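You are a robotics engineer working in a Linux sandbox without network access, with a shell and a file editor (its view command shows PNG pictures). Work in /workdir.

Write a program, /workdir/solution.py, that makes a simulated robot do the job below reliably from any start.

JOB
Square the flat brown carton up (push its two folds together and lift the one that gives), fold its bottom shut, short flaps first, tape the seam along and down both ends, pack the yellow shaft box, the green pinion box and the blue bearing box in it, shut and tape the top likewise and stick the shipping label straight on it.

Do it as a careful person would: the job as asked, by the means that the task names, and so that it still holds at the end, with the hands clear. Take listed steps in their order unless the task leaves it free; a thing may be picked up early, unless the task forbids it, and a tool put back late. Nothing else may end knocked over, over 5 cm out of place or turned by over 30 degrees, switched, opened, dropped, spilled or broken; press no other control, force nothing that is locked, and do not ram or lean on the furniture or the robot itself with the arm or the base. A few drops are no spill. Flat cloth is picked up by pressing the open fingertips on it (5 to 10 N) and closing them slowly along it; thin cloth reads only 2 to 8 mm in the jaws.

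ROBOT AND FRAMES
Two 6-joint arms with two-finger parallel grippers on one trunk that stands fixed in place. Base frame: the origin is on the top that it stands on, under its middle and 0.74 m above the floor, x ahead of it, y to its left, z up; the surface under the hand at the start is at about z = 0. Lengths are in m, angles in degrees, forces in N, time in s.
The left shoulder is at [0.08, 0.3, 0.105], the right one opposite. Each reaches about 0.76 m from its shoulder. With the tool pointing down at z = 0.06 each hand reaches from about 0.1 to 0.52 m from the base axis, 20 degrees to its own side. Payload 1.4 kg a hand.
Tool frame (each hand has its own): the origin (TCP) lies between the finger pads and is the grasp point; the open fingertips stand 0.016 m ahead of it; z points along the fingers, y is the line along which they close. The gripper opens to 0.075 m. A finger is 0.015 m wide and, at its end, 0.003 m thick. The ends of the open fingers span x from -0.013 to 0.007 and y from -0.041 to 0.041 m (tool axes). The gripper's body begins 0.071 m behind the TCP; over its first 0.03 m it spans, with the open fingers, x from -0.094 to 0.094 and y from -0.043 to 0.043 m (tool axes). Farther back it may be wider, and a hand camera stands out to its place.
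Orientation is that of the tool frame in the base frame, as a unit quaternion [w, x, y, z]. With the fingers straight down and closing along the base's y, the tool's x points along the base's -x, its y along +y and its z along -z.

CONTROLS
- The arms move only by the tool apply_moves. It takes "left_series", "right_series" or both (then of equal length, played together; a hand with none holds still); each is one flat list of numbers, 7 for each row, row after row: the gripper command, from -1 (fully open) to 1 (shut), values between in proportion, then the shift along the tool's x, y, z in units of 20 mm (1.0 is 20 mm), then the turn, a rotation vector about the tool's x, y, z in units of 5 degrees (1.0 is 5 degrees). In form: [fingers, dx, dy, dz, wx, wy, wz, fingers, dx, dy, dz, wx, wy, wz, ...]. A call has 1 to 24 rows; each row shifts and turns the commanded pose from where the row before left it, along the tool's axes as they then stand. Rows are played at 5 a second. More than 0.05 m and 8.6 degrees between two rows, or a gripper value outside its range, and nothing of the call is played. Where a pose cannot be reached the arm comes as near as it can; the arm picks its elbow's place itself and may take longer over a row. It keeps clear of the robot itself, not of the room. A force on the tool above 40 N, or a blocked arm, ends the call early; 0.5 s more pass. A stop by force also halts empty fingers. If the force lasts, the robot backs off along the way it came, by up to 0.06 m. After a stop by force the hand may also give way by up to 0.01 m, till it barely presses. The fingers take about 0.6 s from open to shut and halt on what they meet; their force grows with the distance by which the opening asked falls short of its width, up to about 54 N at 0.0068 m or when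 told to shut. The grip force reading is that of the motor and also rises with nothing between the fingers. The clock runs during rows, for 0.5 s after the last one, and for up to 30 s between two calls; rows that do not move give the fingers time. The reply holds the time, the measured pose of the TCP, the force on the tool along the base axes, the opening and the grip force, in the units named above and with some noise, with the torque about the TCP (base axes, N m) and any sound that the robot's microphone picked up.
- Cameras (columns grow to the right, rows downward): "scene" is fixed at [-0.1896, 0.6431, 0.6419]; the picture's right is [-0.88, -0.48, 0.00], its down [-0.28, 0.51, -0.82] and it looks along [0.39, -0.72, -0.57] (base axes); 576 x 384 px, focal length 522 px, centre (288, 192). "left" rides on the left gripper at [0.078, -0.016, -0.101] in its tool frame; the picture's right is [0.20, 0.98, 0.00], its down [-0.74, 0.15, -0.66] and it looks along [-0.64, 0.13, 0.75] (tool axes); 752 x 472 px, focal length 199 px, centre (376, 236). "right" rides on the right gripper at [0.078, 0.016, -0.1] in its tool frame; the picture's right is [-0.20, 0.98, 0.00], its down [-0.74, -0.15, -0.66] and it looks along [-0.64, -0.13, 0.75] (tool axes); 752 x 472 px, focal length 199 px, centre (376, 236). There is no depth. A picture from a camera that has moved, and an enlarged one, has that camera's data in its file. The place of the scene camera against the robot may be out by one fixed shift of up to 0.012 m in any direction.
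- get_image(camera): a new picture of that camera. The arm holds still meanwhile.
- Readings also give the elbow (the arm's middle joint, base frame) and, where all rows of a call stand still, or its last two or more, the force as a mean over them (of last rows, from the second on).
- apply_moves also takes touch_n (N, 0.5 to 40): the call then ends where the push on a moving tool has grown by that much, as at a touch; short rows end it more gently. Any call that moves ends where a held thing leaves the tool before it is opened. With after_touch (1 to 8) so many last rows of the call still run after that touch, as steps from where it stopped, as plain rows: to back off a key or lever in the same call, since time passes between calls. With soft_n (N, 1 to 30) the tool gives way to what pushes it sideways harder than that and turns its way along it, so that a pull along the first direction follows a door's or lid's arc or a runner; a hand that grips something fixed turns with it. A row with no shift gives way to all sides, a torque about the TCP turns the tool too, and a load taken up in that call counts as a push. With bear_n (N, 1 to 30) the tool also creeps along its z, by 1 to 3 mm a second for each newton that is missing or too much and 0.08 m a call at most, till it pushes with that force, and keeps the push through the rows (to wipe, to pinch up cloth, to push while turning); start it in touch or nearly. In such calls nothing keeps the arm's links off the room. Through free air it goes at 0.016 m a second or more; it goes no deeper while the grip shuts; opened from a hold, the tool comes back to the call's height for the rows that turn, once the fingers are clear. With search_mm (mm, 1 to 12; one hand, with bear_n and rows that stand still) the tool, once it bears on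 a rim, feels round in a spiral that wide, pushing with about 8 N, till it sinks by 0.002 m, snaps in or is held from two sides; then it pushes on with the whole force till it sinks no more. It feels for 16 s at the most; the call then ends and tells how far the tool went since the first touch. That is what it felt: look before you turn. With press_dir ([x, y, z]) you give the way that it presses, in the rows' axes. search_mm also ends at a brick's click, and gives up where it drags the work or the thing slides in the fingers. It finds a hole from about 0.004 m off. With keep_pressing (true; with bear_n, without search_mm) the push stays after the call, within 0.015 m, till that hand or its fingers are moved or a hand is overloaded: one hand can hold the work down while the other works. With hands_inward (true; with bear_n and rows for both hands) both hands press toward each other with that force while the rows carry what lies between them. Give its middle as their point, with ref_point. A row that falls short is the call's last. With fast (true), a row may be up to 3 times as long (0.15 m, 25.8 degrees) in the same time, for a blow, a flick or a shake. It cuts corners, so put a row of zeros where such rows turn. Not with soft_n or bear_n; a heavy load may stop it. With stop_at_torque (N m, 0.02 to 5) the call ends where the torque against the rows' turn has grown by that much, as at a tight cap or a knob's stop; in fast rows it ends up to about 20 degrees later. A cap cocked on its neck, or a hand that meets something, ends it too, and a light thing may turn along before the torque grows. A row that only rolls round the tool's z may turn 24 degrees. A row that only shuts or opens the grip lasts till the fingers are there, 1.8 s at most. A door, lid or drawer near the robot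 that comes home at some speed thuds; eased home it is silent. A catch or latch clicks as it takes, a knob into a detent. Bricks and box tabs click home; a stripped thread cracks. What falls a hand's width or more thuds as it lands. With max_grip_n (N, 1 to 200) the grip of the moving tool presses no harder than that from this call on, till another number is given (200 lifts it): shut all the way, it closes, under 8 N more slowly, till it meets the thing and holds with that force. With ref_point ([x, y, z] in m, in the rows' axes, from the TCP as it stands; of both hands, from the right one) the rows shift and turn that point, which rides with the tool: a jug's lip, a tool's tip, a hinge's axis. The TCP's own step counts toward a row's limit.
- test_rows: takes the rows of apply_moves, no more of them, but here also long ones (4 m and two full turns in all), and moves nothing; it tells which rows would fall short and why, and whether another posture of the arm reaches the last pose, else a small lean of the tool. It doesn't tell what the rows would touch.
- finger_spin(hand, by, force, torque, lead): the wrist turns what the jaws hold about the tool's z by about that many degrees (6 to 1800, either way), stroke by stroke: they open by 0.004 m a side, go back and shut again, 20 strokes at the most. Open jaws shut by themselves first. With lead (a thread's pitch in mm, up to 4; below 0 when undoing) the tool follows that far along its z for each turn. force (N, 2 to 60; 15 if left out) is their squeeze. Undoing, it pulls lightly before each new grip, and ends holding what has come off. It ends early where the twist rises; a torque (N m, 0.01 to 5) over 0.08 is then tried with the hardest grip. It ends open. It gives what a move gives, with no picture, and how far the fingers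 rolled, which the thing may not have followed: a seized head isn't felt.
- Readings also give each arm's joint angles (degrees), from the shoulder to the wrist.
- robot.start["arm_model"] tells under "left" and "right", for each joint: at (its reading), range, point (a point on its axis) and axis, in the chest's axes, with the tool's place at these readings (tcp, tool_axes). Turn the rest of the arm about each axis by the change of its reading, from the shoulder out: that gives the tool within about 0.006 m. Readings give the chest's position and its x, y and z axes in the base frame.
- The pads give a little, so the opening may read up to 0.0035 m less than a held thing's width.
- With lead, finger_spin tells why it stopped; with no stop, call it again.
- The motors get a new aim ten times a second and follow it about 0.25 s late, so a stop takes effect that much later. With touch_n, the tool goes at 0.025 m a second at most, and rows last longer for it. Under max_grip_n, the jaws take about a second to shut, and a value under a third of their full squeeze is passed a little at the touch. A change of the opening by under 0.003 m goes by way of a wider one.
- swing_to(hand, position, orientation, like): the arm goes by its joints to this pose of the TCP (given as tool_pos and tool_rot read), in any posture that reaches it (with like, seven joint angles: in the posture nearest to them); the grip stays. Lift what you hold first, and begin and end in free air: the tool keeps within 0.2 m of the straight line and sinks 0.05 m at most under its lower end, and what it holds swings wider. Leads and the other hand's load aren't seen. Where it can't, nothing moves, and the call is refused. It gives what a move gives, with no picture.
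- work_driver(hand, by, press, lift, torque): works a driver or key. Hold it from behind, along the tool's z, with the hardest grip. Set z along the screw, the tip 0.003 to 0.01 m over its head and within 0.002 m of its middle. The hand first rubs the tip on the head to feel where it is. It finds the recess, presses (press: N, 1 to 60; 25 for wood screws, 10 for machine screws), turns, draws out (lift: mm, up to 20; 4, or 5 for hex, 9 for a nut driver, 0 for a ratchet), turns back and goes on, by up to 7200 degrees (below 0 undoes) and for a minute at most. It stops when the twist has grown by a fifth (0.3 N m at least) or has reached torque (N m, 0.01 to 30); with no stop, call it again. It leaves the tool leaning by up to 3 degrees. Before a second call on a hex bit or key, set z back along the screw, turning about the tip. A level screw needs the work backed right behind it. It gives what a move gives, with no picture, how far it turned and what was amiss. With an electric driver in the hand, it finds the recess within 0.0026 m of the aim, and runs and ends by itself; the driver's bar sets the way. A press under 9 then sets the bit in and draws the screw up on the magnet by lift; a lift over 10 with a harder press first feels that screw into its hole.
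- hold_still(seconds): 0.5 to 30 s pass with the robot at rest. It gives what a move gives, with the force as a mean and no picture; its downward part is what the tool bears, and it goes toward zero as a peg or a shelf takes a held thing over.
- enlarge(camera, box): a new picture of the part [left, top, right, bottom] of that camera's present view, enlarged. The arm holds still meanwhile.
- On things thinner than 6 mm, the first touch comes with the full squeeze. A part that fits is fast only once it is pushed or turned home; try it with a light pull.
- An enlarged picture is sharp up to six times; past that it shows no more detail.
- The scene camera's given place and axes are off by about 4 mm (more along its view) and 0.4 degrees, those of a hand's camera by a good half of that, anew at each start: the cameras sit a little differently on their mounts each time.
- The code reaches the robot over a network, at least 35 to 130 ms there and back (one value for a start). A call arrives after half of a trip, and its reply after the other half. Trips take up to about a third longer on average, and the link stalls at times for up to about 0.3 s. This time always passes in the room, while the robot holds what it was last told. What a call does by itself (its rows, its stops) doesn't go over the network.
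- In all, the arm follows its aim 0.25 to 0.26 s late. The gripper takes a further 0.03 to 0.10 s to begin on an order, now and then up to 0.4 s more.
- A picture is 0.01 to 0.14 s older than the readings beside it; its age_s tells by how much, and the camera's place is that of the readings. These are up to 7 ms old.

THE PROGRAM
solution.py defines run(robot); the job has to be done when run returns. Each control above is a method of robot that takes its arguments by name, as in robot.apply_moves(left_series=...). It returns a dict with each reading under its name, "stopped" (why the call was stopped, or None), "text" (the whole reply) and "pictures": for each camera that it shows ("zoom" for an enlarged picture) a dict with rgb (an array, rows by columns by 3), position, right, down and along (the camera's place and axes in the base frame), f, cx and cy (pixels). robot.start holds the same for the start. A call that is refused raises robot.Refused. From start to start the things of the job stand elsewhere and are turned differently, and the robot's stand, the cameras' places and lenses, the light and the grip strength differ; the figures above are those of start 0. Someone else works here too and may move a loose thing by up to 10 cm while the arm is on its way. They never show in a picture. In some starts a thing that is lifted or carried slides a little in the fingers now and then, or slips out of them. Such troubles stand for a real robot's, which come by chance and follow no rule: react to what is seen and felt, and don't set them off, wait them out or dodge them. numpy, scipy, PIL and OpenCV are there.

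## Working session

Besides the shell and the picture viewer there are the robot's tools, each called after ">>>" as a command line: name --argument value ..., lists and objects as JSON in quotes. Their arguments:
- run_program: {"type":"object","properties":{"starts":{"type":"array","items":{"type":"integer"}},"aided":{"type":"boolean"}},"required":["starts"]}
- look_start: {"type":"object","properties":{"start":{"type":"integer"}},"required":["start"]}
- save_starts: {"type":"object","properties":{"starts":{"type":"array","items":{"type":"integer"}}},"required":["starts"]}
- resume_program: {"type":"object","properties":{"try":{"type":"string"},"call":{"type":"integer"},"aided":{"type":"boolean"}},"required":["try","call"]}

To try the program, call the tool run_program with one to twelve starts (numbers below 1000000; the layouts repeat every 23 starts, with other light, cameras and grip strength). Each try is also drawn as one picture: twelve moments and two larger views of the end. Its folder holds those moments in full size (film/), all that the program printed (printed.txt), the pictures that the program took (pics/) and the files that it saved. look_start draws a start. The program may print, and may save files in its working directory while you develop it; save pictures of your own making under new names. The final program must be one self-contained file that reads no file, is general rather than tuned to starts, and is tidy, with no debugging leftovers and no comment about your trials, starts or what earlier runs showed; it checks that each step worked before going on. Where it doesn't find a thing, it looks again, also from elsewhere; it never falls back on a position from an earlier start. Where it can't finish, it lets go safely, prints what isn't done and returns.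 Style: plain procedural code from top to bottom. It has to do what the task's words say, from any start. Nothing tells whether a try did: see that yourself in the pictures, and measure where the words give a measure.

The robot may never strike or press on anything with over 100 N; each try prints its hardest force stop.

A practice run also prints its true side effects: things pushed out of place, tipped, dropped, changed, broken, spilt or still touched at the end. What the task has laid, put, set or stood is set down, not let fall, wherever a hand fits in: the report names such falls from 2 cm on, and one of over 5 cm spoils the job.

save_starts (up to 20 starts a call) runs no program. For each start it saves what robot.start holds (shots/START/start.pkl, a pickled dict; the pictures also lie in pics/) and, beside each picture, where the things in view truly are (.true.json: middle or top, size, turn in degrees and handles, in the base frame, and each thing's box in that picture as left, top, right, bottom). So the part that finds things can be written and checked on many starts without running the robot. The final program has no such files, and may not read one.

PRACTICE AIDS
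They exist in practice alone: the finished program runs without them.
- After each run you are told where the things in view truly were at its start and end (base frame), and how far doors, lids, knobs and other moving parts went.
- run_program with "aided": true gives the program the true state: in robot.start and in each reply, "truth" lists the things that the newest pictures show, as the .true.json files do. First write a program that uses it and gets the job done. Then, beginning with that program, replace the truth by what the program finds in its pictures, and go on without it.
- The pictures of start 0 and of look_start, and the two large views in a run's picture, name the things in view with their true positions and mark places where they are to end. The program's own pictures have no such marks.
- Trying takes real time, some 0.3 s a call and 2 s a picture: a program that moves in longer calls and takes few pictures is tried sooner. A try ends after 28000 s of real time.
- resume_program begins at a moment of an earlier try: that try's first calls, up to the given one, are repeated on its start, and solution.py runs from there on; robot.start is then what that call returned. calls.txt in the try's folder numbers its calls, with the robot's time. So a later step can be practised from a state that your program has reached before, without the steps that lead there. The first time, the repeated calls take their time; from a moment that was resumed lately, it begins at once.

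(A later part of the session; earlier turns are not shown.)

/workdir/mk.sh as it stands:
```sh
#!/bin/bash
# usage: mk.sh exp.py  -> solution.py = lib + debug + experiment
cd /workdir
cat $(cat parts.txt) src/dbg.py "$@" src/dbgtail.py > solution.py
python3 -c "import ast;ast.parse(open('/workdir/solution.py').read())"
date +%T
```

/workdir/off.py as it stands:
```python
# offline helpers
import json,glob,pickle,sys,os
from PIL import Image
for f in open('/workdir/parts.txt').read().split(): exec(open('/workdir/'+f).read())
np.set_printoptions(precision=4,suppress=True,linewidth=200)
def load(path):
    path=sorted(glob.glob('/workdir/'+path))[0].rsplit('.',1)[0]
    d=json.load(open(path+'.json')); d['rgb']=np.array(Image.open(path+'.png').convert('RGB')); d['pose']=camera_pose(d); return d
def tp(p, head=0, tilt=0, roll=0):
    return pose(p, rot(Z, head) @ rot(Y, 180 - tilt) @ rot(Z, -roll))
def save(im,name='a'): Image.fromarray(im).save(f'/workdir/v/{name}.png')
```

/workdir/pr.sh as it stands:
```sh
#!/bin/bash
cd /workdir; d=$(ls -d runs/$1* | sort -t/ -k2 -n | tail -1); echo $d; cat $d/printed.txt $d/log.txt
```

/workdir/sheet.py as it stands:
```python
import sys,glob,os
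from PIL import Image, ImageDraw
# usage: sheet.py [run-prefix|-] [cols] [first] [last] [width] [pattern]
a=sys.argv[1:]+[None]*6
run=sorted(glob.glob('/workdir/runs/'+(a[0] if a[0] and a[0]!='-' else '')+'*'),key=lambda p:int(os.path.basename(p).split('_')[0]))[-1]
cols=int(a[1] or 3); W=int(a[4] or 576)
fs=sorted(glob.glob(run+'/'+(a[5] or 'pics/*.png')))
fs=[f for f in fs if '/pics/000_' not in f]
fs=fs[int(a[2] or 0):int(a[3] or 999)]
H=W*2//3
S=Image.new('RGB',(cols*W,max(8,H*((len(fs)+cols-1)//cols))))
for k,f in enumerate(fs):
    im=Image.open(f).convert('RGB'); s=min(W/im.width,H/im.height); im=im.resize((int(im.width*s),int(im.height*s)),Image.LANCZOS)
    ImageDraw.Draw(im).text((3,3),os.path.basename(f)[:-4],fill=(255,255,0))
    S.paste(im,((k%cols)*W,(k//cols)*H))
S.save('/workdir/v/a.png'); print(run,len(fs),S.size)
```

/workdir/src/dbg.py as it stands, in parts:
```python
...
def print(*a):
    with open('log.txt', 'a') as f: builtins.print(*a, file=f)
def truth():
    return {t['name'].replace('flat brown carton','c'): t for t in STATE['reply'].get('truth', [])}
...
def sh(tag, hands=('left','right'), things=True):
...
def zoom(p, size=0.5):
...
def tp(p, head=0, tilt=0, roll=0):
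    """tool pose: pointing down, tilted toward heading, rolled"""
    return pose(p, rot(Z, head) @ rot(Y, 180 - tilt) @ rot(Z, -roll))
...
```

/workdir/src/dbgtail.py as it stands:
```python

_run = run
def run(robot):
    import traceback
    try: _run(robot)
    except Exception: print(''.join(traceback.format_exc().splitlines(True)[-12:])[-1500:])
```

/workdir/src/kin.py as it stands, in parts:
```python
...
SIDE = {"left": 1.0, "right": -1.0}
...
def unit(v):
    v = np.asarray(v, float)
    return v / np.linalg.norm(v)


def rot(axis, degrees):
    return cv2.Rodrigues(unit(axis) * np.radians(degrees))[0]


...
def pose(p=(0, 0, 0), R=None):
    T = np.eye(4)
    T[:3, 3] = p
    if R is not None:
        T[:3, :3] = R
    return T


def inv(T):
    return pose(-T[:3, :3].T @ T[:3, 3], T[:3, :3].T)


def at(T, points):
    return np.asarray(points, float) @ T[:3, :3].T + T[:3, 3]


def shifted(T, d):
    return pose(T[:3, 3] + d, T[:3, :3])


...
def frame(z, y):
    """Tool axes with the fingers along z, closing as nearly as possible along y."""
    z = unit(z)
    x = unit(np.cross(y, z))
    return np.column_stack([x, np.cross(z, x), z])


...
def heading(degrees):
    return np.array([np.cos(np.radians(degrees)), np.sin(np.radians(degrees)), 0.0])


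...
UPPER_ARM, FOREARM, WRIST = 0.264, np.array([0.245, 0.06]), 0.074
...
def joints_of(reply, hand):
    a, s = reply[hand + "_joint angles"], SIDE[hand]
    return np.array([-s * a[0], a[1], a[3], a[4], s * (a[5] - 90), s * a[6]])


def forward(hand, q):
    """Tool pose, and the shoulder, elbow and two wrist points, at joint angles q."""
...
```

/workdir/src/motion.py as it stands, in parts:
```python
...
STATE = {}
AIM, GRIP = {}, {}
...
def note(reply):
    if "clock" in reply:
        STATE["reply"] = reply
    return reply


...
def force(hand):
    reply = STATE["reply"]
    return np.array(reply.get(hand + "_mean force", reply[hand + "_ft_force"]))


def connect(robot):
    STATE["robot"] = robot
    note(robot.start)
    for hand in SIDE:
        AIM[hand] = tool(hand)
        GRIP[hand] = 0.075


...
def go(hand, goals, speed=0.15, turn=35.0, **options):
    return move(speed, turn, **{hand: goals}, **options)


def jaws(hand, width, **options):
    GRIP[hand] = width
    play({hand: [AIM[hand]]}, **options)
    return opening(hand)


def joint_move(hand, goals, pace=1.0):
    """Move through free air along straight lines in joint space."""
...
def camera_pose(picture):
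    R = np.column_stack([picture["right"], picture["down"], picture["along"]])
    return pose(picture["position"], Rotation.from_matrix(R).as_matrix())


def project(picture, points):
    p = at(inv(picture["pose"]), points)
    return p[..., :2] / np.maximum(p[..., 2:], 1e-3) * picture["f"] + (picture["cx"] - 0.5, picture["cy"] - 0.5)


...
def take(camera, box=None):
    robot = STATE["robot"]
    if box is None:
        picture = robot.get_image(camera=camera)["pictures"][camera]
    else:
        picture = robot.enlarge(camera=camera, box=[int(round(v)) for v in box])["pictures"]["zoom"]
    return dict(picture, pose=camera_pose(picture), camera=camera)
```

>>> resume_program --try "010_start19" --call 6 --aided true

```text
start 19: the program ran to its end; ended at 78 s after 41 calls; force stops 0; side effects: spares carton is still touched; spares carton right top is still touched; picture: runs/011_start19/film.png
truly, at the start (base frame, m): yellow shaft box middle [0.195, -0.24, 0.017], turned -66.0 degrees; flat brown carton inside top [0.28, 0.105, 0.089], turned 90.0 degrees; green pinion box middle [0.312, -0.3, 0.015], turned 25.0 degrees; shipping label middle [0.092, 0.5, 0.075], turned 90.0 degrees; flat brown carton back bottom flap middle [0.329, 0.275, 0.012], turned to 0.0 degrees (shut 90.0, open 0.0); flat brown carton back wall middle [0.235, 0.275, 0.012], turned to 178.0 degrees (shut 90.0, open 0.0); flat brown carton front bottom flap middle [0.329, 0.105, 0.002], turned to 0.0 degrees (shut 90.0, open 0.0); flat brown carton left bottom flap middle [0.325, 0.07, 0.009], turned to 0.0 degrees (shut 90.0, open 0.0); flat brown carton back top flap middle [0.141, 0.275, 0.012], turned to 0.0 degrees (shut 90.0, open 0.0); flat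 brown carton left wall middle [0.235, 0.07, 0.009], turned to 2.0 degrees (shut 90.0, open 0.0); red tape gun middle [0.28, 0.586, 0.029], turned -82.0 degrees; flat brown carton left top flap middle [0.145, 0.07, 0.009], turned to 0.0 degrees (shut 90.0, open 0.0); label feeder middle [0.059, 0.5, 0.038], turned 90.0 degrees
truly, at the end (base frame, m): flat brown carton middle [0.258, -0.021, 0.046], turned 85.0 degrees; yellow shaft box middle [0.235, -0.429, 0.017], turned -20.0 degrees; flat brown carton inside top [0.305, -0.053, 0.125], turned 85.0 degrees; green pinion box middle [0.312, -0.3, 0.015], turned 25.0 degrees; blue bearing box middle [0.205, -0.332, 0.01], turned 160.0 degrees; shipping label middle [0.092, 0.5, 0.075], turned 90.0 degrees; flat brown carton left wall middle [0.255, -0.102, 0.087], turned to 46.9 degrees (shut 90.0, open 0.0); flat brown carton back wall middle [0.271, 0.046, 0.205], turned to 133.1 degrees (shut 90.0, open 0.0); flat brown carton right bottom flap middle [0.363, 0.121, 0.159], turned to 0.6 degrees (shut 90.0, open 0.0); flat brown carton left top flap middle [0.165, -0.097, 0.092], turned to -0.0 degrees (shut 90.0, open 0.0); flat brown carton left bottom flap middle [0.344, -0.109, 0.082], turned to -1.0 degrees (shut 90.0, open 0.0); flat brown carton back top flap middle [0.177, 0.052, 0.21], turned to -0.0 degrees (shut 90.0, open 0.0); flat brown carton front top flap middle [0.164, -0.015, 0.052], turned to 0.6 degrees (shut 90.0, open 0.0); flat brown carton back bottom flap middle [0.364, 0.039, 0.2], turned to -0.9 degrees (shut 90.0, open 0.0); flat brown carton front bottom flap middle [0.351, -0.028, 0.042], turned to 1.2 degrees (shut 90.0, open 0.0); leaflet middle [-0.159, 0.14, 0.133], turned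 90.0 degrees
truly, parts that move: flat brown carton back bottom flap turns from 90 (shut) to 0 (open) degrees: 0 at the start, -2.1 to 0 on the way, -0.9 at the end; flat brown carton back wall turns from 90 (shut) to 0 (open) degrees: 178 at the start, 101.6 to 178 on the way, 133.1 at the end; flat brown carton front bottom flap turns from 90 (shut) to 0 (open) degrees: 0 at the start, 0 to 5.7 on the way, 1.2 at the end; flat brown carton left bottom flap turns from 90 (shut) to 0 (open) degrees: 0 at the start, -2.6 to 0 on the way, -1 at the end; flat brown carton back top flap turns from 90 (shut) to 0 (open) degrees: 0 at the start, 0 to 0 on the way, -0 at the end; flat brown carton left wall turns from 90 (shut) to 0 (open) degrees: 2 at the start, 2 to 78.4 on the way, 46.9 at the end; flat brown carton left top flap turns from 90 (shut) to 0 (open) degrees: 0 at the start, 0 to 0 on the way, -0 at the end; flat brown carton front top flap turns from 90 (shut) to 0 (open) degrees: 0 at the start, 0 to 0.6 on the way, 0.6 at the end
```

```bash
cd /workdir; ./pr.sh; python3 sheet.py - 3 2
```

```text
runs/011_start19
[39s/57] b touch: r [ 0.241 -0.151  0.01 ] e[ 2.3  0.1 19.1] 0.6d F[ 0.  -0.6  1.7] w0.0000 | BW=178 LW=2
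[40s/59] b in: r [ 0.242 -0.142  0.009] e[ 2.8 -1.2 20.9] 0.6d F[ 0.8 -0.9  1.2] w0.0000 | BW=178 LW=2
[46s/68] p touch: l [0.244 0.311 0.017] e[ 0.4 -0.2  0. ] 0.3d F[0.  0.6 1.3] w0.0499 STOP row 7 (left hand): the ..e tool changed by as much | BW=178 LW=2
[48s/72] p in: l [0.251 0.298 0.017] e[ 7.1  6.4 -3.1] 3.5d F[-0.9 -0.4 -0.3] w0.0499 r [ 0.242 -0.142  0.01 ] e[ 2.8 -1.2 21. ] 0.6d F[-1.1 -0.6  0. ] w0.0000 STOP row 7 (left hand): the ..e tool changed by as much | BW=178 LW=2
r0 0.177
[51s/78] 10: l [0.254 0.293 0.042] e[ 8.  12.6 -8. ] 4.5d F[ 0.3  3.7 -0.7] w0.0499 r [ 0.242 -0.142  0.01 ] e[ 2.9 -1.2 21. ] 0.6d F[-0.3 -1.7  0.8] w0.0000 | BW=178 LW=2 [0.247, -0.008, 0.009] 90.0 3
[53s/84] 30: l [0.258 0.283 0.09 ] e[ 12.9  28.6 -11.6] 10.6d F[-2.   9.6 -1.1] w0.0499 r [ 0.242 -0.142  0.01 ] e[ 2.9 -1.7 21. ] 0.7d F[-0.4 -4.9  1.4] w0.0000 | BW=178 LW=2 [0.248, -0.011, 0.022] 90.0 10
[55s/88] 60: l [0.255 0.243 0.128] e[ 10.8  49.6 -13.9] 18.1d F[ 0.5 15.6  8.7] w0.0499 r [ 0.243 -0.144  0.009] e[ 4.  -3.7 20.9] 0.9d F[-0.6 -8.3  3.2] w0.0000 | BW=141 LW=39 [0.247, -0.011, 0.002] 91.0 0
[56s/91] 75: l [0.255 0.207 0.154] e[10.2 47.7  1.2] 16.7d F[-4.  20.  24.2] w0.0499 | BW=124 LW=56 [0.247, -0.012, 0.002] 91.0 0
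[58s/95] back: | BBF=-2 BW=140 FBF=6 LBF=-3 LW=40 [0.255, -0.015, 0.007] 87.0 6
[61s/100] 90: l [0.248 0.128 0.15 ] e[  3.5   4.6 -10.1] 3.4d F[-0.7  3.8 -2.8] w0.0499 | BBF=-1 BW=113 FBF=1 LBF=-1 LW=67 [0.25, -0.017, 0.028] 89.0 10
[63s/105] back: | BBF=-1 BW=137 FBF=1 LBF=-1 LW=43 RBF=1 [0.251, -0.016, 0.023] 88.0 8
UNREACHABLE left [0.2448 0.0873 0.1573] [-32. -17. 118.  65. -15. 118.] -0.1
clipped left [0.245 0.087 0.157] [-32. -17. 118.  65. -15. 118.] -0.1
[66s/112] 105: l [0.25  0.103 0.142] e[  6.2  15.4 -15.1] 6.4d F[-1.9  7.5  1.3] w0.0499 | BBF=-1 BW=114 FBF=1 LBF=-1 LW=66 RBF=1 [0.257, -0.021, 0.044] 85.0 18
[68s/115] back: | BBF=-1 BW=136 FBF=1 LBF=-1 LW=44 RBF=1 [0.254, -0.018, 0.038] 87.0 15
UNREACHABLE left [0.2451 0.0528 0.1452] [-38. -11. 116.  61. -15. 119.] -1.0
clipped left [0.245 0.063 0.146] [-36. -12. 117.  61. -15. 118.] -0.1
clipped left [0.245 0.053 0.145] [-38. -11. 116.  61. -15. 119.] -1.0
[70s/121] 120: l [0.257 0.101 0.118] e[ 13.3  47.7 -27.1] 15.1d F[ 1.6 15.7  3.3] w0.0499 | BBF=-1 BW=102 FBF=1 LBF=-1 LW=78 [0.263, -0.018, 0.03] 83.0 12
[72s/127] back: | BBF=-1 BW=133 LBF=-1 LW=47 RW=47 [0.258, -0.021, 0.046] 85.0 20
[78s/137] wait: | BBF=-1 BW=133 LBF=-1 LW=47 RW=47 [0.258, -0.021, 0.046] 85.0 19
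/workdir/runs/011_start19 7 (1728, 1152)
```

View /workdir/v/a.png

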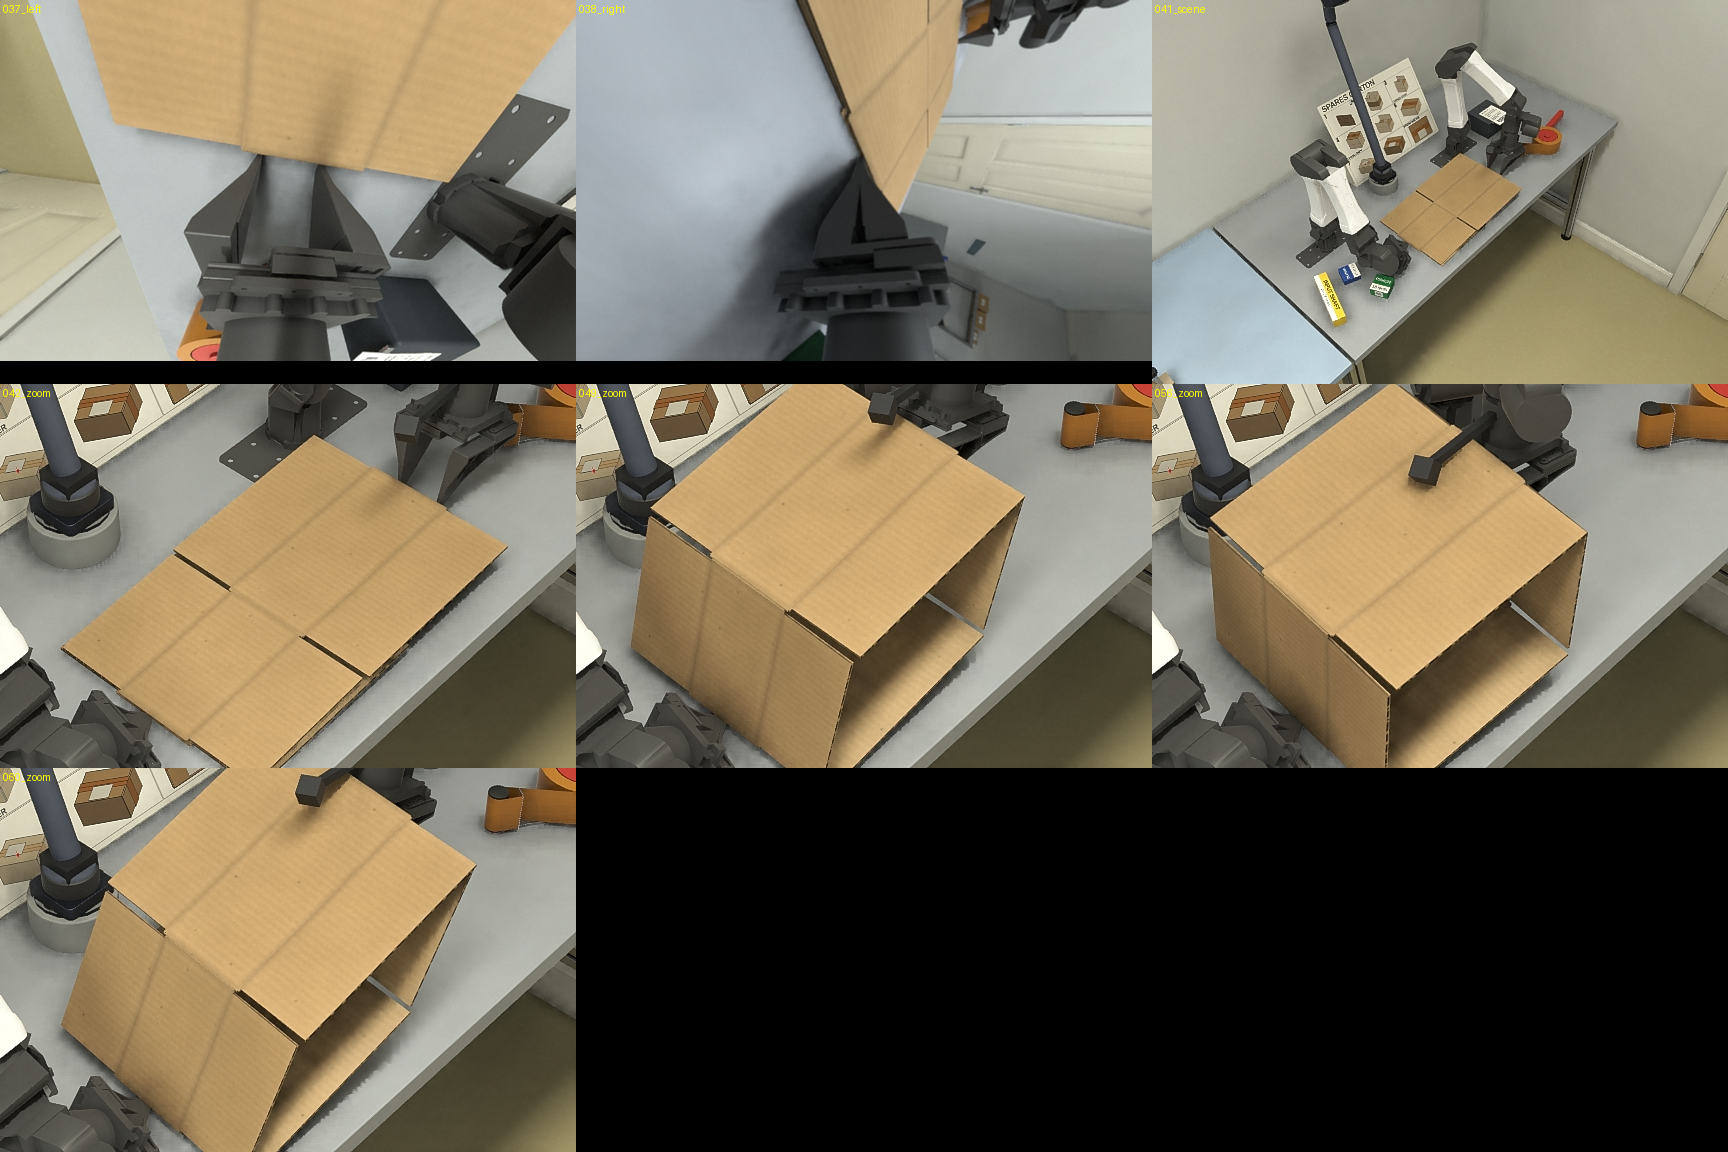

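```bash
cd /workdir
sed -n 14,22p runs/011*/calls.txt
cat >> src/dbg.py <<'EOF'
def tip(p,R): return pose(p-R@[-0.003,0,0.016],R)
KNOWN=('yellow shaft box','green pinion box','blue bearing box','label feeder','leaflet','shipping label')
def others():
    for n,t in truth().items():
        if n not in KNOWN and not n.startswith('c ') and n!='c': print('      ',{k:v for k,v in t.items() if k not in ('size','foot_top_z') or 'gun' not in n})
    r=STATE['reply']; e={k: v for k, v in r.items() if k not in ('truth','text','pictures','clock','stopped') and not k.startswith(('left','right','chest','stopped'))}
    if e: print('      ',e)
EOF
cat > exp/e3.py <<'EOF'
def run(robot):
    connect(robot)
    L,R=['left'],['right']
    G=pose([0.28,0.586,0],rot(Z,-82))
    grasp=G@pose([-0.038,-0.017,0.022],frame(-Z,-Y))
    q=Rotation.from_matrix(grasp[:3,:3]).as_quat()
    note(robot.swing_to(hand='left',position=list(grasp[:3,3]+[0,0,0.08]),orientation=[q[3],*q[:3]])); AIM['left']=shifted(grasp,[0,0,0.08]); sh('above',L,False); others()
    take('left')
    go('left',grasp,0.08); jaws('left',0.0); sh('grip',L,False); others(); take('left')
    RT=inv(G@pose([0.1415,-0.0505,0.029]))@grasp
    def gun(x,z,a,y=0.08): return pose([x,y,z],rot(Y,-a)@np.column_stack([-X,Z,Y]))@RT
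    go('left',shifted(grasp,[0,0,0.08]),0.08); sh('lift',L,False); others(); take('left')
    joint_move('left',[tp([0.3,0.5,0.3],50,70,0),tp([0.35,0.2,0.32],-20,90,0),gun(0.15,0.07,80)],0.7); sh('over',L,False); others(); take('left')
    H=tip(np.array([0.25,-0.07,0.0]),tp([0,0,0],80,15,0)[:3,:3])
    joint_move('right',[shifted(H,[0,0,0.08])]); go('right',shifted(H,[0,0,-0.005])); sh('hold',R)
    def pic(x): take('right'); zoom(np.array([x,0.08,0.04]),0.3)
    pic(0.15)
    for z in (0.04,0.03,0.02,0.01):
        go('left',gun(0.15,z,80),0.04); sh(f'z{z}',L); others()
    pic(0.15)
    for x in (0.18,0.22,0.26):
        go('left',gun(x,0.01,70),0.04); sh(f'x{x}',L); others()
    pic(0.22)
    go('left',gun(0.29,0.07,70),0.04); sh(f'up',L); others(); pic(0.22)
    go('left',gun(0.26,0.05,70),0.04); sh(f'slack',L); others(); pic(0.22)
EOF
./mk.sh exp/e3.py
```

```text
14 24.5 s apply_moves
15 26.1 s apply_moves
16 27.9 s apply_moves
17 28.7 s apply_moves
18 31.9 s apply_moves
19 33.4 s apply_moves
20 35.5 s apply_moves
21 36.5 s apply_moves
22 38.7 s apply_moves
22:47:15
```

>>> resume_program --try "011_start19" --call 19 --aided true

```text
start 19: the program ran to its end; ended at 69 s after 32 calls; force stops 0; side effects: spares carton left is still touched; spares gun is still touched; picture: runs/012_start19/film.png
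truly, at the start (base frame, m): yellow shaft box middle [0.195, -0.24, 0.017], turned -66.0 degrees; flat brown carton inside top [0.28, 0.105, 0.089], turned 90.0 degrees; green pinion box middle [0.312, -0.3, 0.015], turned 25.0 degrees; shipping label middle [0.092, 0.5, 0.075], turned 90.0 degrees; flat brown carton back bottom flap middle [0.329, 0.275, 0.012], turned to 0.0 degrees (shut 90.0, open 0.0); flat brown carton back wall middle [0.235, 0.275, 0.012], turned to 178.0 degrees (shut 90.0, open 0.0); flat brown carton front bottom flap middle [0.329, 0.105, 0.002], turned to 0.0 degrees (shut 90.0, open 0.0); flat brown carton left bottom flap middle [0.325, 0.07, 0.009], turned to 0.0 degrees (shut 90.0, open 0.0); flat brown carton back top flap middle [0.141, 0.275, 0.012], turned to 0.0 degrees (shut 90.0, open 0.0); flat brown carton left wall middle [0.235, 0.07, 0.009], turned to 2.0 degrees (shut 90.0, open 0.0); red tape gun middle [0.28, 0.586, 0.029], turned -82.0 degrees; flat brown carton left top flap middle [0.145, 0.07, 0.009], turned to 0.0 degrees (shut 90.0, open 0.0); label feeder middle [0.059, 0.5, 0.038], turned 90.0 degrees
truly, at the end (base frame, m): flat brown carton middle [0.244, 0.0, 0.002], turned 90.0 degrees; yellow shaft box middle [0.235, -0.429, 0.017], turned -20.0 degrees; flat brown carton inside top [0.289, 0.0, 0.089], turned 90.0 degrees; green pinion box middle [0.312, -0.3, 0.015], turned 25.0 degrees; blue bearing box middle [0.205, -0.332, 0.01], turned 160.0 degrees; flat brown carton left wall middle [0.244, -0.035, 0.009], turned to 2.0 degrees (shut 90.0, open 0.0); red tape gun middle [0.269, 0.085, 0.194], turned -174.0 degrees; flat brown carton left bottom flap middle [0.334, -0.036, 0.009], turned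 to 0.0 degrees (shut 90.0, open 0.0); flat brown carton left top flap middle [0.154, -0.035, 0.008], turned to 0.0 degrees (shut 90.0, open 0.0); flat brown carton front bottom flap middle [0.338, -0.001, 0.002], turned to 0.0 degrees (shut 90.0, open 0.0); flat brown carton front top flap middle [0.151, 0.0, 0.002], turned to 0.1 degrees (shut 90.0, open 0.0); flat brown carton back bottom flap middle [0.339, 0.169, 0.012], turned to 0.0 degrees (shut 90.0, open 0.0); flat brown carton back wall middle [0.245, 0.17, 0.012], turned to 178.0 degrees (shut 90.0, open 0.0); flat brown carton back top flap middle [0.152, 0.17, 0.011], turned to 0.4 degrees (shut 90.0, open 0.0)
truly, parts that move: flat brown carton back bottom flap turns from 90 (shut) to 0 (open) degrees: 0 at the start, 0 to 0 on the way, 0 at the end; flat brown carton back wall turns from 90 (shut) to 0 (open) degrees: 178 at the start, 178 to 178 on the way, 178 at the end; flat brown carton front bottom flap turns from 90 (shut) to 0 (open) degrees: 0 at the start, 0 to 0 on the way, 0 at the end; flat brown carton left bottom flap turns from 90 (shut) to 0 (open) degrees: 0 at the start, 0 to 0 on the way, 0 at the end; flat brown carton back top flap turns from 90 (shut) to 0 (open) degrees: 0 at the start, 0 to 0.4 on the way, 0.4 at the end; flat brown carton left wall turns from 90 (shut) to 0 (open) degrees: 2 at the start, 2 to 2 on the way, 2 at the end; flat brown carton left top flap turns from 90 (shut) to 0 (open) degrees: 0 at the start, 0 to 0 on the way, 0 at the end; flat brown carton front top flap turns from 90 (shut) to 0 (open) degrees: 0 at the start, 0 to 0.1 on the way, 0.1 at the end
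```

```bash
cd /workdir; ./pr.sh; python3 sheet.py - 4 0 99 480
```

```text
runs/012_start19
[35s/40] above: l [0.258 0.623 0.104] e[-0.2  1.5  1.5] 0.6d F[0.8 1.3 0.2] w0.0750
       {'name': 'red tape gun', 'centre': [0.28, 0.586, 0.029], 'yaw': -82.0, 'tilt': 0, 'handles': [[0.25, 0.676, 0.029]]}
[38s/47] grip: l [0.257 0.621 0.024] e[-1.3 -0.1  2.1] 0.2d F[-0.5  0.   0.8] w0.0220
       {'name': 'red tape gun', 'centre': [0.286, 0.586, 0.029], 'yaw': -82.0, 'tilt': 0, 'handles': [[0.256, 0.676, 0.029]]}
[40s/51] lift: l [0.258 0.626 0.089] e[  0.4   5.2 -12.8] 0.7d F[ 1.3  3.2 -3.8] w0.0220
       {'name': 'red tape gun', 'centre': [0.287, 0.593, 0.091], 'yaw': -82.0, 'tilt': 2, 'handles': [[0.257, 0.683, 0.094]]}
[50s/76] over: l [0.15  0.073 0.237] e[  2.2   0.  -15.8] 3.7d F[ 1.7  0.4 -5.6] w0.0220
       {'name': 'red tape gun', 'centre': [0.133, 0.084, 0.204], 'yaw': -179.0, 'tilt': 90, 'handles': [[0.174, 0.085, 0.29]]}
[54s/88] hold: r [ 0.25  -0.078  0.027] e[ 1.7 -0.6 17.3] 0.3d F[ 0.1 -0.3 14.7] w0.0750 | BW=178 LW=2
[56s/94] z0.04: l [0.148 0.074 0.208] e[ -0.3   1.5 -15.1] 3.8d F[-0.1 -0.4 -2.9] w0.0220 | BW=178 LW=2 [0.244, 0.0, 0.002] 90.0 0
       {'name': 'red tape gun', 'centre': [0.13, 0.085, 0.175], 'yaw': -179.0, 'tilt': 90, 'handles': [[0.171, 0.086, 0.261]]}
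[57s/97] z0.03: l [0.148 0.074 0.208] e[-0.2  1.3 -4.7] 1.2d F[-0.4 -1.3 -0.5] w0.0220 | BW=178 LW=2 [0.244, 0.0, 0.002] 90.0 0
       {'name': 'red tape gun', 'centre': [0.131, 0.084, 0.174], 'yaw': -173.0, 'tilt': 92, 'handles': [[0.168, 0.087, 0.262]]}
[58s/99] z0.02: l [0.149 0.074 0.208] e[0.7 0.5 4.9] 1.4d F[ 0.7 -0.6  2.1] w0.0220 | BW=178 LW=2 [0.244, 0.0, 0.002] 90.0 0
       {'name': 'red tape gun', 'centre': [0.132, 0.083, 0.174], 'yaw': -164.0, 'tilt': 93, 'handles': [[0.166, 0.088, 0.262]]}
[59s/101] z0.01: l [0.148 0.074 0.207] e[ 0.   0.8 14.7] 4.1d F[-0.5 -0.6  4.1] w0.0220 | BW=178 LW=2 [0.244, 0.0, 0.002] 90.0 0
       {'name': 'red tape gun', 'centre': [0.133, 0.083, 0.173], 'yaw': -152.0, 'tilt': 94, 'handles': [[0.163, 0.089, 0.263]]}
[61s/109] x0.18: l [0.208 0.071 0.204] e[-2.  -1.8 13.7] 1.9d F[1.5 1.1 7.2] w0.0220 | BW=178 LW=2 [0.244, 0.0, 0.002] 90.0 0
       {'name': 'red tape gun', 'centre': [0.188, 0.081, 0.176], 'yaw': -171.0, 'tilt': 94, 'handles': [[0.239, 0.086, 0.256]]}
[63s/114] x0.22: l [0.246 0.072 0.202] e[-3.5 -0.5 12.1] 1.2d F[-3.2 -0.2  6.5] w0.0220 | BW=178 LW=2 [0.244, 0.0, 0.002] 90.0 0
       {'name': 'red tape gun', 'centre': [0.226, 0.081, 0.176], 'yaw': -171.0, 'tilt': 94, 'handles': [[0.277, 0.086, 0.255]]}
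[64s/118] x0.26: l [0.285 0.072 0.201] e[-4.8 -1.  10.7] 0.7d F[-3.7 -0.8  6.6] w0.0220 | BW=178 LW=2 [0.244, 0.0, 0.002] 90.0 0
       {'name': 'red tape gun', 'centre': [0.264, 0.081, 0.176], 'yaw': -172.0, 'tilt': 94, 'handles': [[0.316, 0.086, 0.255]]}
[67s/126] up: l [0.32  0.074 0.24 ] e[-0.2  0.5 -9.9] 1.8d F[-1.1  0.1 -5.1] w0.0220 | BW=178 LW=2 [0.244, 0.0, 0.002] 90.0 0
       {'name': 'red tape gun', 'centre': [0.298, 0.082, 0.215], 'yaw': -173.0, 'tilt': 93, 'handles': [[0.352, 0.087, 0.293]]}
[68s/133] slack: l [0.29  0.075 0.219] e[ -0.1   2.3 -11.2] 2.4d F[ 1.6 -0.2 -3.4] w0.0220 | BW=178 LW=2 [0.244, 0.0, 0.002] 90.0 0
       {'name': 'red tape gun', 'centre': [0.269, 0.085, 0.194], 'yaw': -174.0, 'tilt': 92, 'handles': [[0.324, 0.09, 0.271]]}
/workdir/runs/012_start19 15 (1920, 1280)
```

View /workdir/v/a.png

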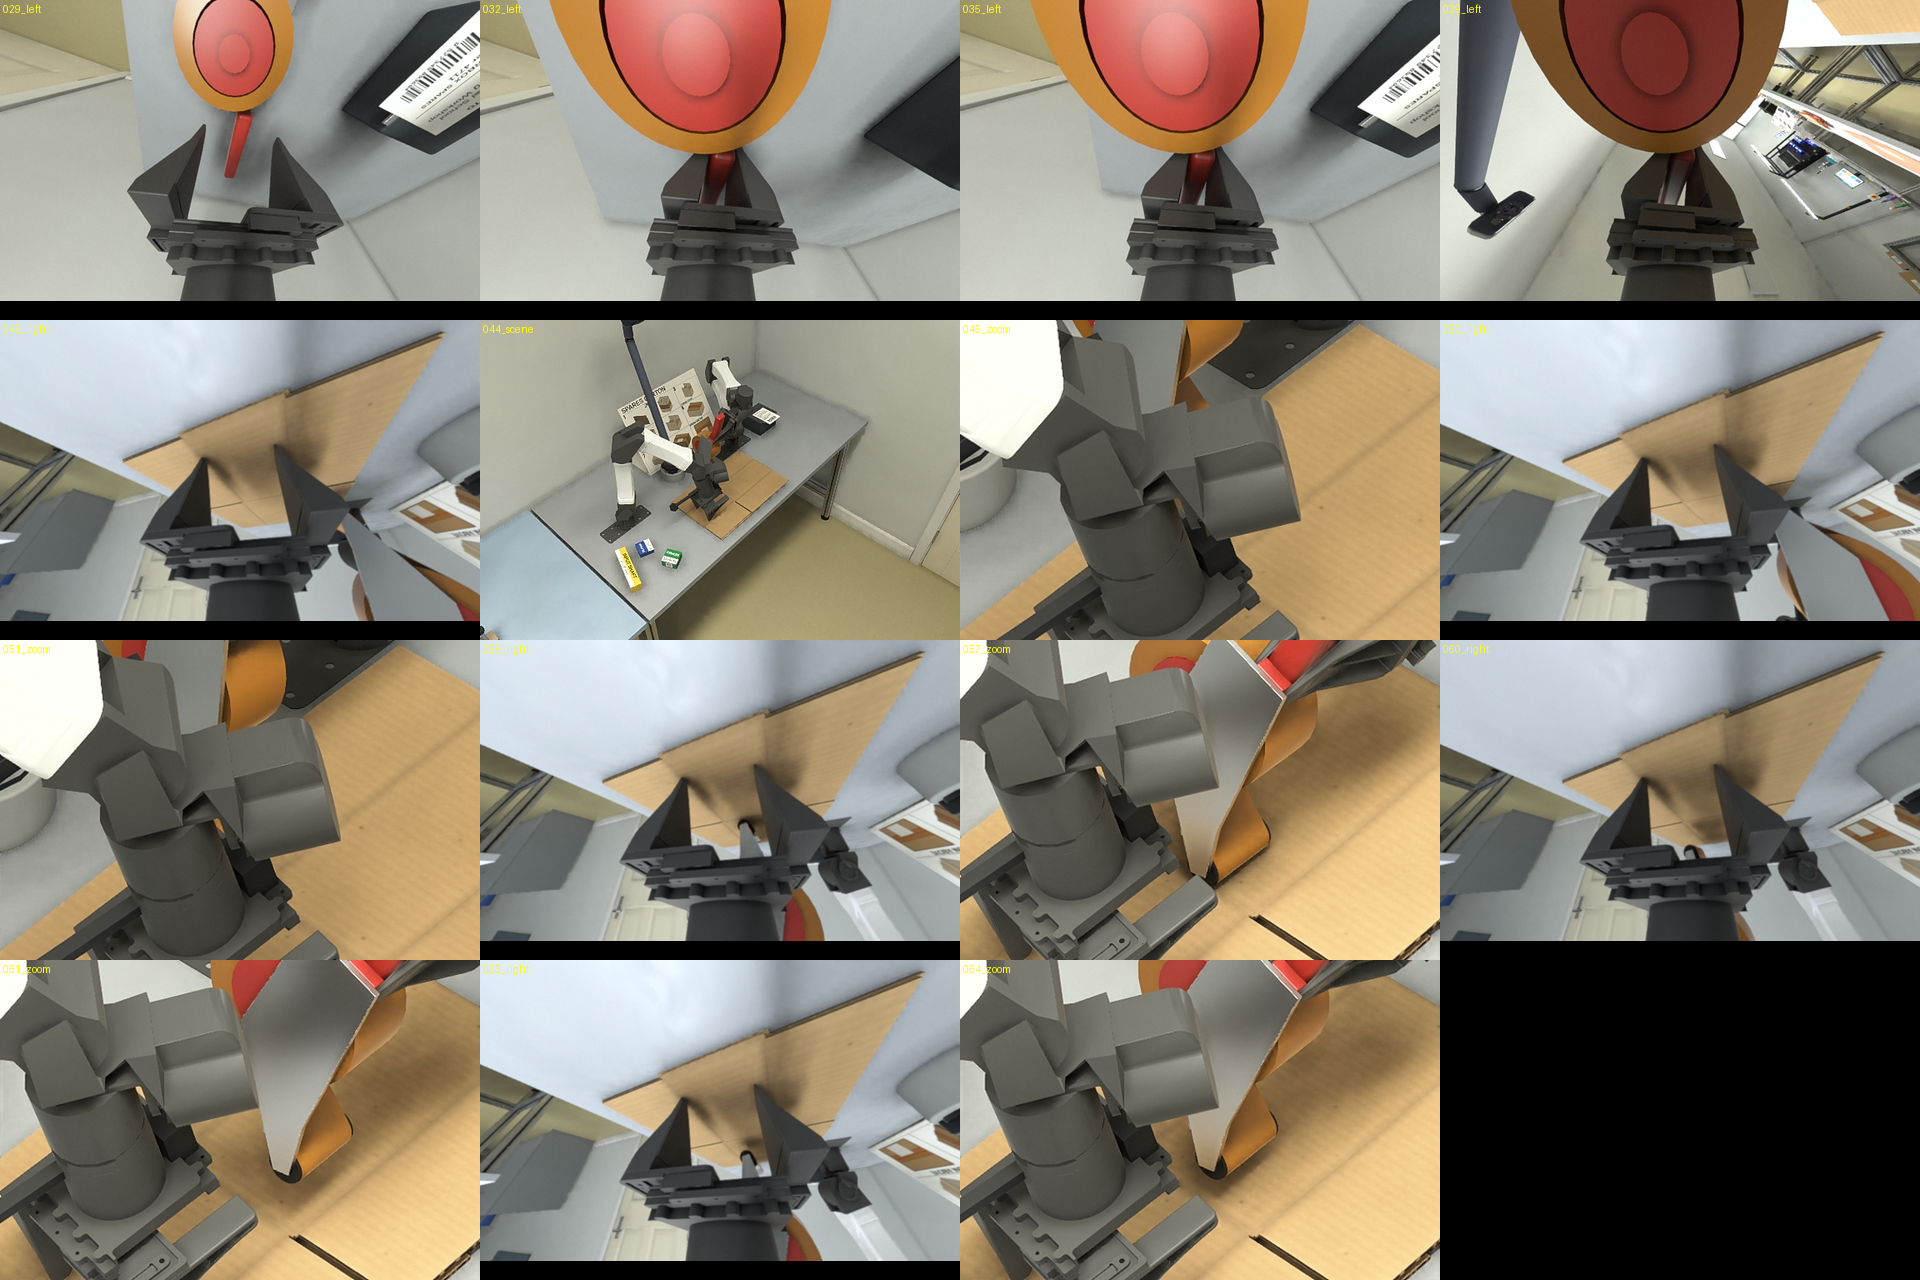

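```bash
cd /workdir
cat > src/shapes.py <<'EOF'


# ---------------------------------------------------------------- the robot's shape

def string_of(a, b, radius, count):
    return np.column_stack([np.linspace(a, b, count), np.full(count, radius)])


def finger_balls():
    balls = []
    for z, back in ((0.013, -0.010), (0.003, -0.016), (-0.009, -0.024), (-0.022, -0.032), (-0.037, -0.045), (-0.056, -0.084)):
        radius = 0.0015 + 0.15 * (0.016 - z)
        front = 0.005 - radius
        balls.append(string_of((front, radius, z), (back, radius, z), radius, 2 + int((front - back) / 0.018)))
    return np.vstack(balls)


FINGER = finger_balls()
TIP = np.array([-0.003, 0.0, 0.016])


def hand_balls(hand, width):
    """Balls (x, y, z, radius) that fill the gripper, in the tool's frame."""
    finger = FINGER + (0, width / 2, 0, 0)
    camera = np.array([0.086, -0.017 * SIDE[hand], -0.11])
    parts = [finger, finger * (1, -1, 1, 1), string_of((-0.044, 0, -0.11), (-0.044, 0, -0.175), 0.032, 4),
             string_of((0, 0, -0.122), camera, 0.007, 6), [(*camera, 0.014)]]
    parts += [string_of((x, -0.032, -0.08), (x, 0.032, -0.08), 0.015, 4) for x in (-0.076, -0.044, -0.012)]
    return np.vstack(parts)


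def arm_balls(hand, q, gripper):
    """The gripper's balls (and those of its load) followed by the arm's, in the base frame."""
    T, (shoulder, elbow, wrist, centre) = forward(hand, q)
    across = heading(q[0] + 90)
    outward = np.cross(centre - wrist, across) / WRIST
    up = np.cross(unit(wrist - elbow), across)
    return np.vstack([np.column_stack([at(T, gripper[:, :3]), gripper[:, 3]]),
                      string_of(centre + 0.035 * outward, centre + 0.066 * outward, 0.034, 2),
                      string_of(wrist, (wrist + centre) / 2 + 0.015 * outward, 0.043, 2),
                      string_of(elbow + 0.045 * up + 0.22 * (wrist - elbow), wrist, 0.036, 6),
                      [(*elbow, 0.05)], string_of(elbow, shoulder, 0.038, 7)])
EOF
echo "src/kin.py src/shapes.py src/motion.py" > parts.txt
cat > t.py <<'EOF'
exec(open('off.py').read())
out=[]
for s,h in ((0,'left'),(0,'right'),(21,'left'),(12,'right')):
    d=pickle.load(open(f'shots/{s}/start.pkl','rb')); p=d['pictures']['scene']; p['pose']=camera_pose(p)
    B=arm_balls(h,joints_of(d,h),hand_balls(h,0.075))
    uv=project(p,B[:,:3]); r=B[:,3]*p['f']/at(inv(p['pose']),B[:,:3])[:,2]
    im=cv2.resize(p['rgb'],None,fx=3,fy=3,interpolation=cv2.INTER_CUBIC); im=np.clip(im*1.6,0,255).astype(np.uint8)
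    for (u,v),rr in zip(uv,r): cv2.circle(im,(int(u*3+1),int(v*3+1)),int(rr*3),(0,255,0),1)
    im=cv2.copyMakeBorder(im,500,500,500,500,0); u,v=(project(p,at(forward(h,joints_of(d,h))[0],[-0.01,0,-0.13]))*3+500).astype(int)
    out.append(im[v-350:v+350,u-240:u+240])
save(np.hstack(out))
EOF
python3 t.py
```

```text
(no output)
```

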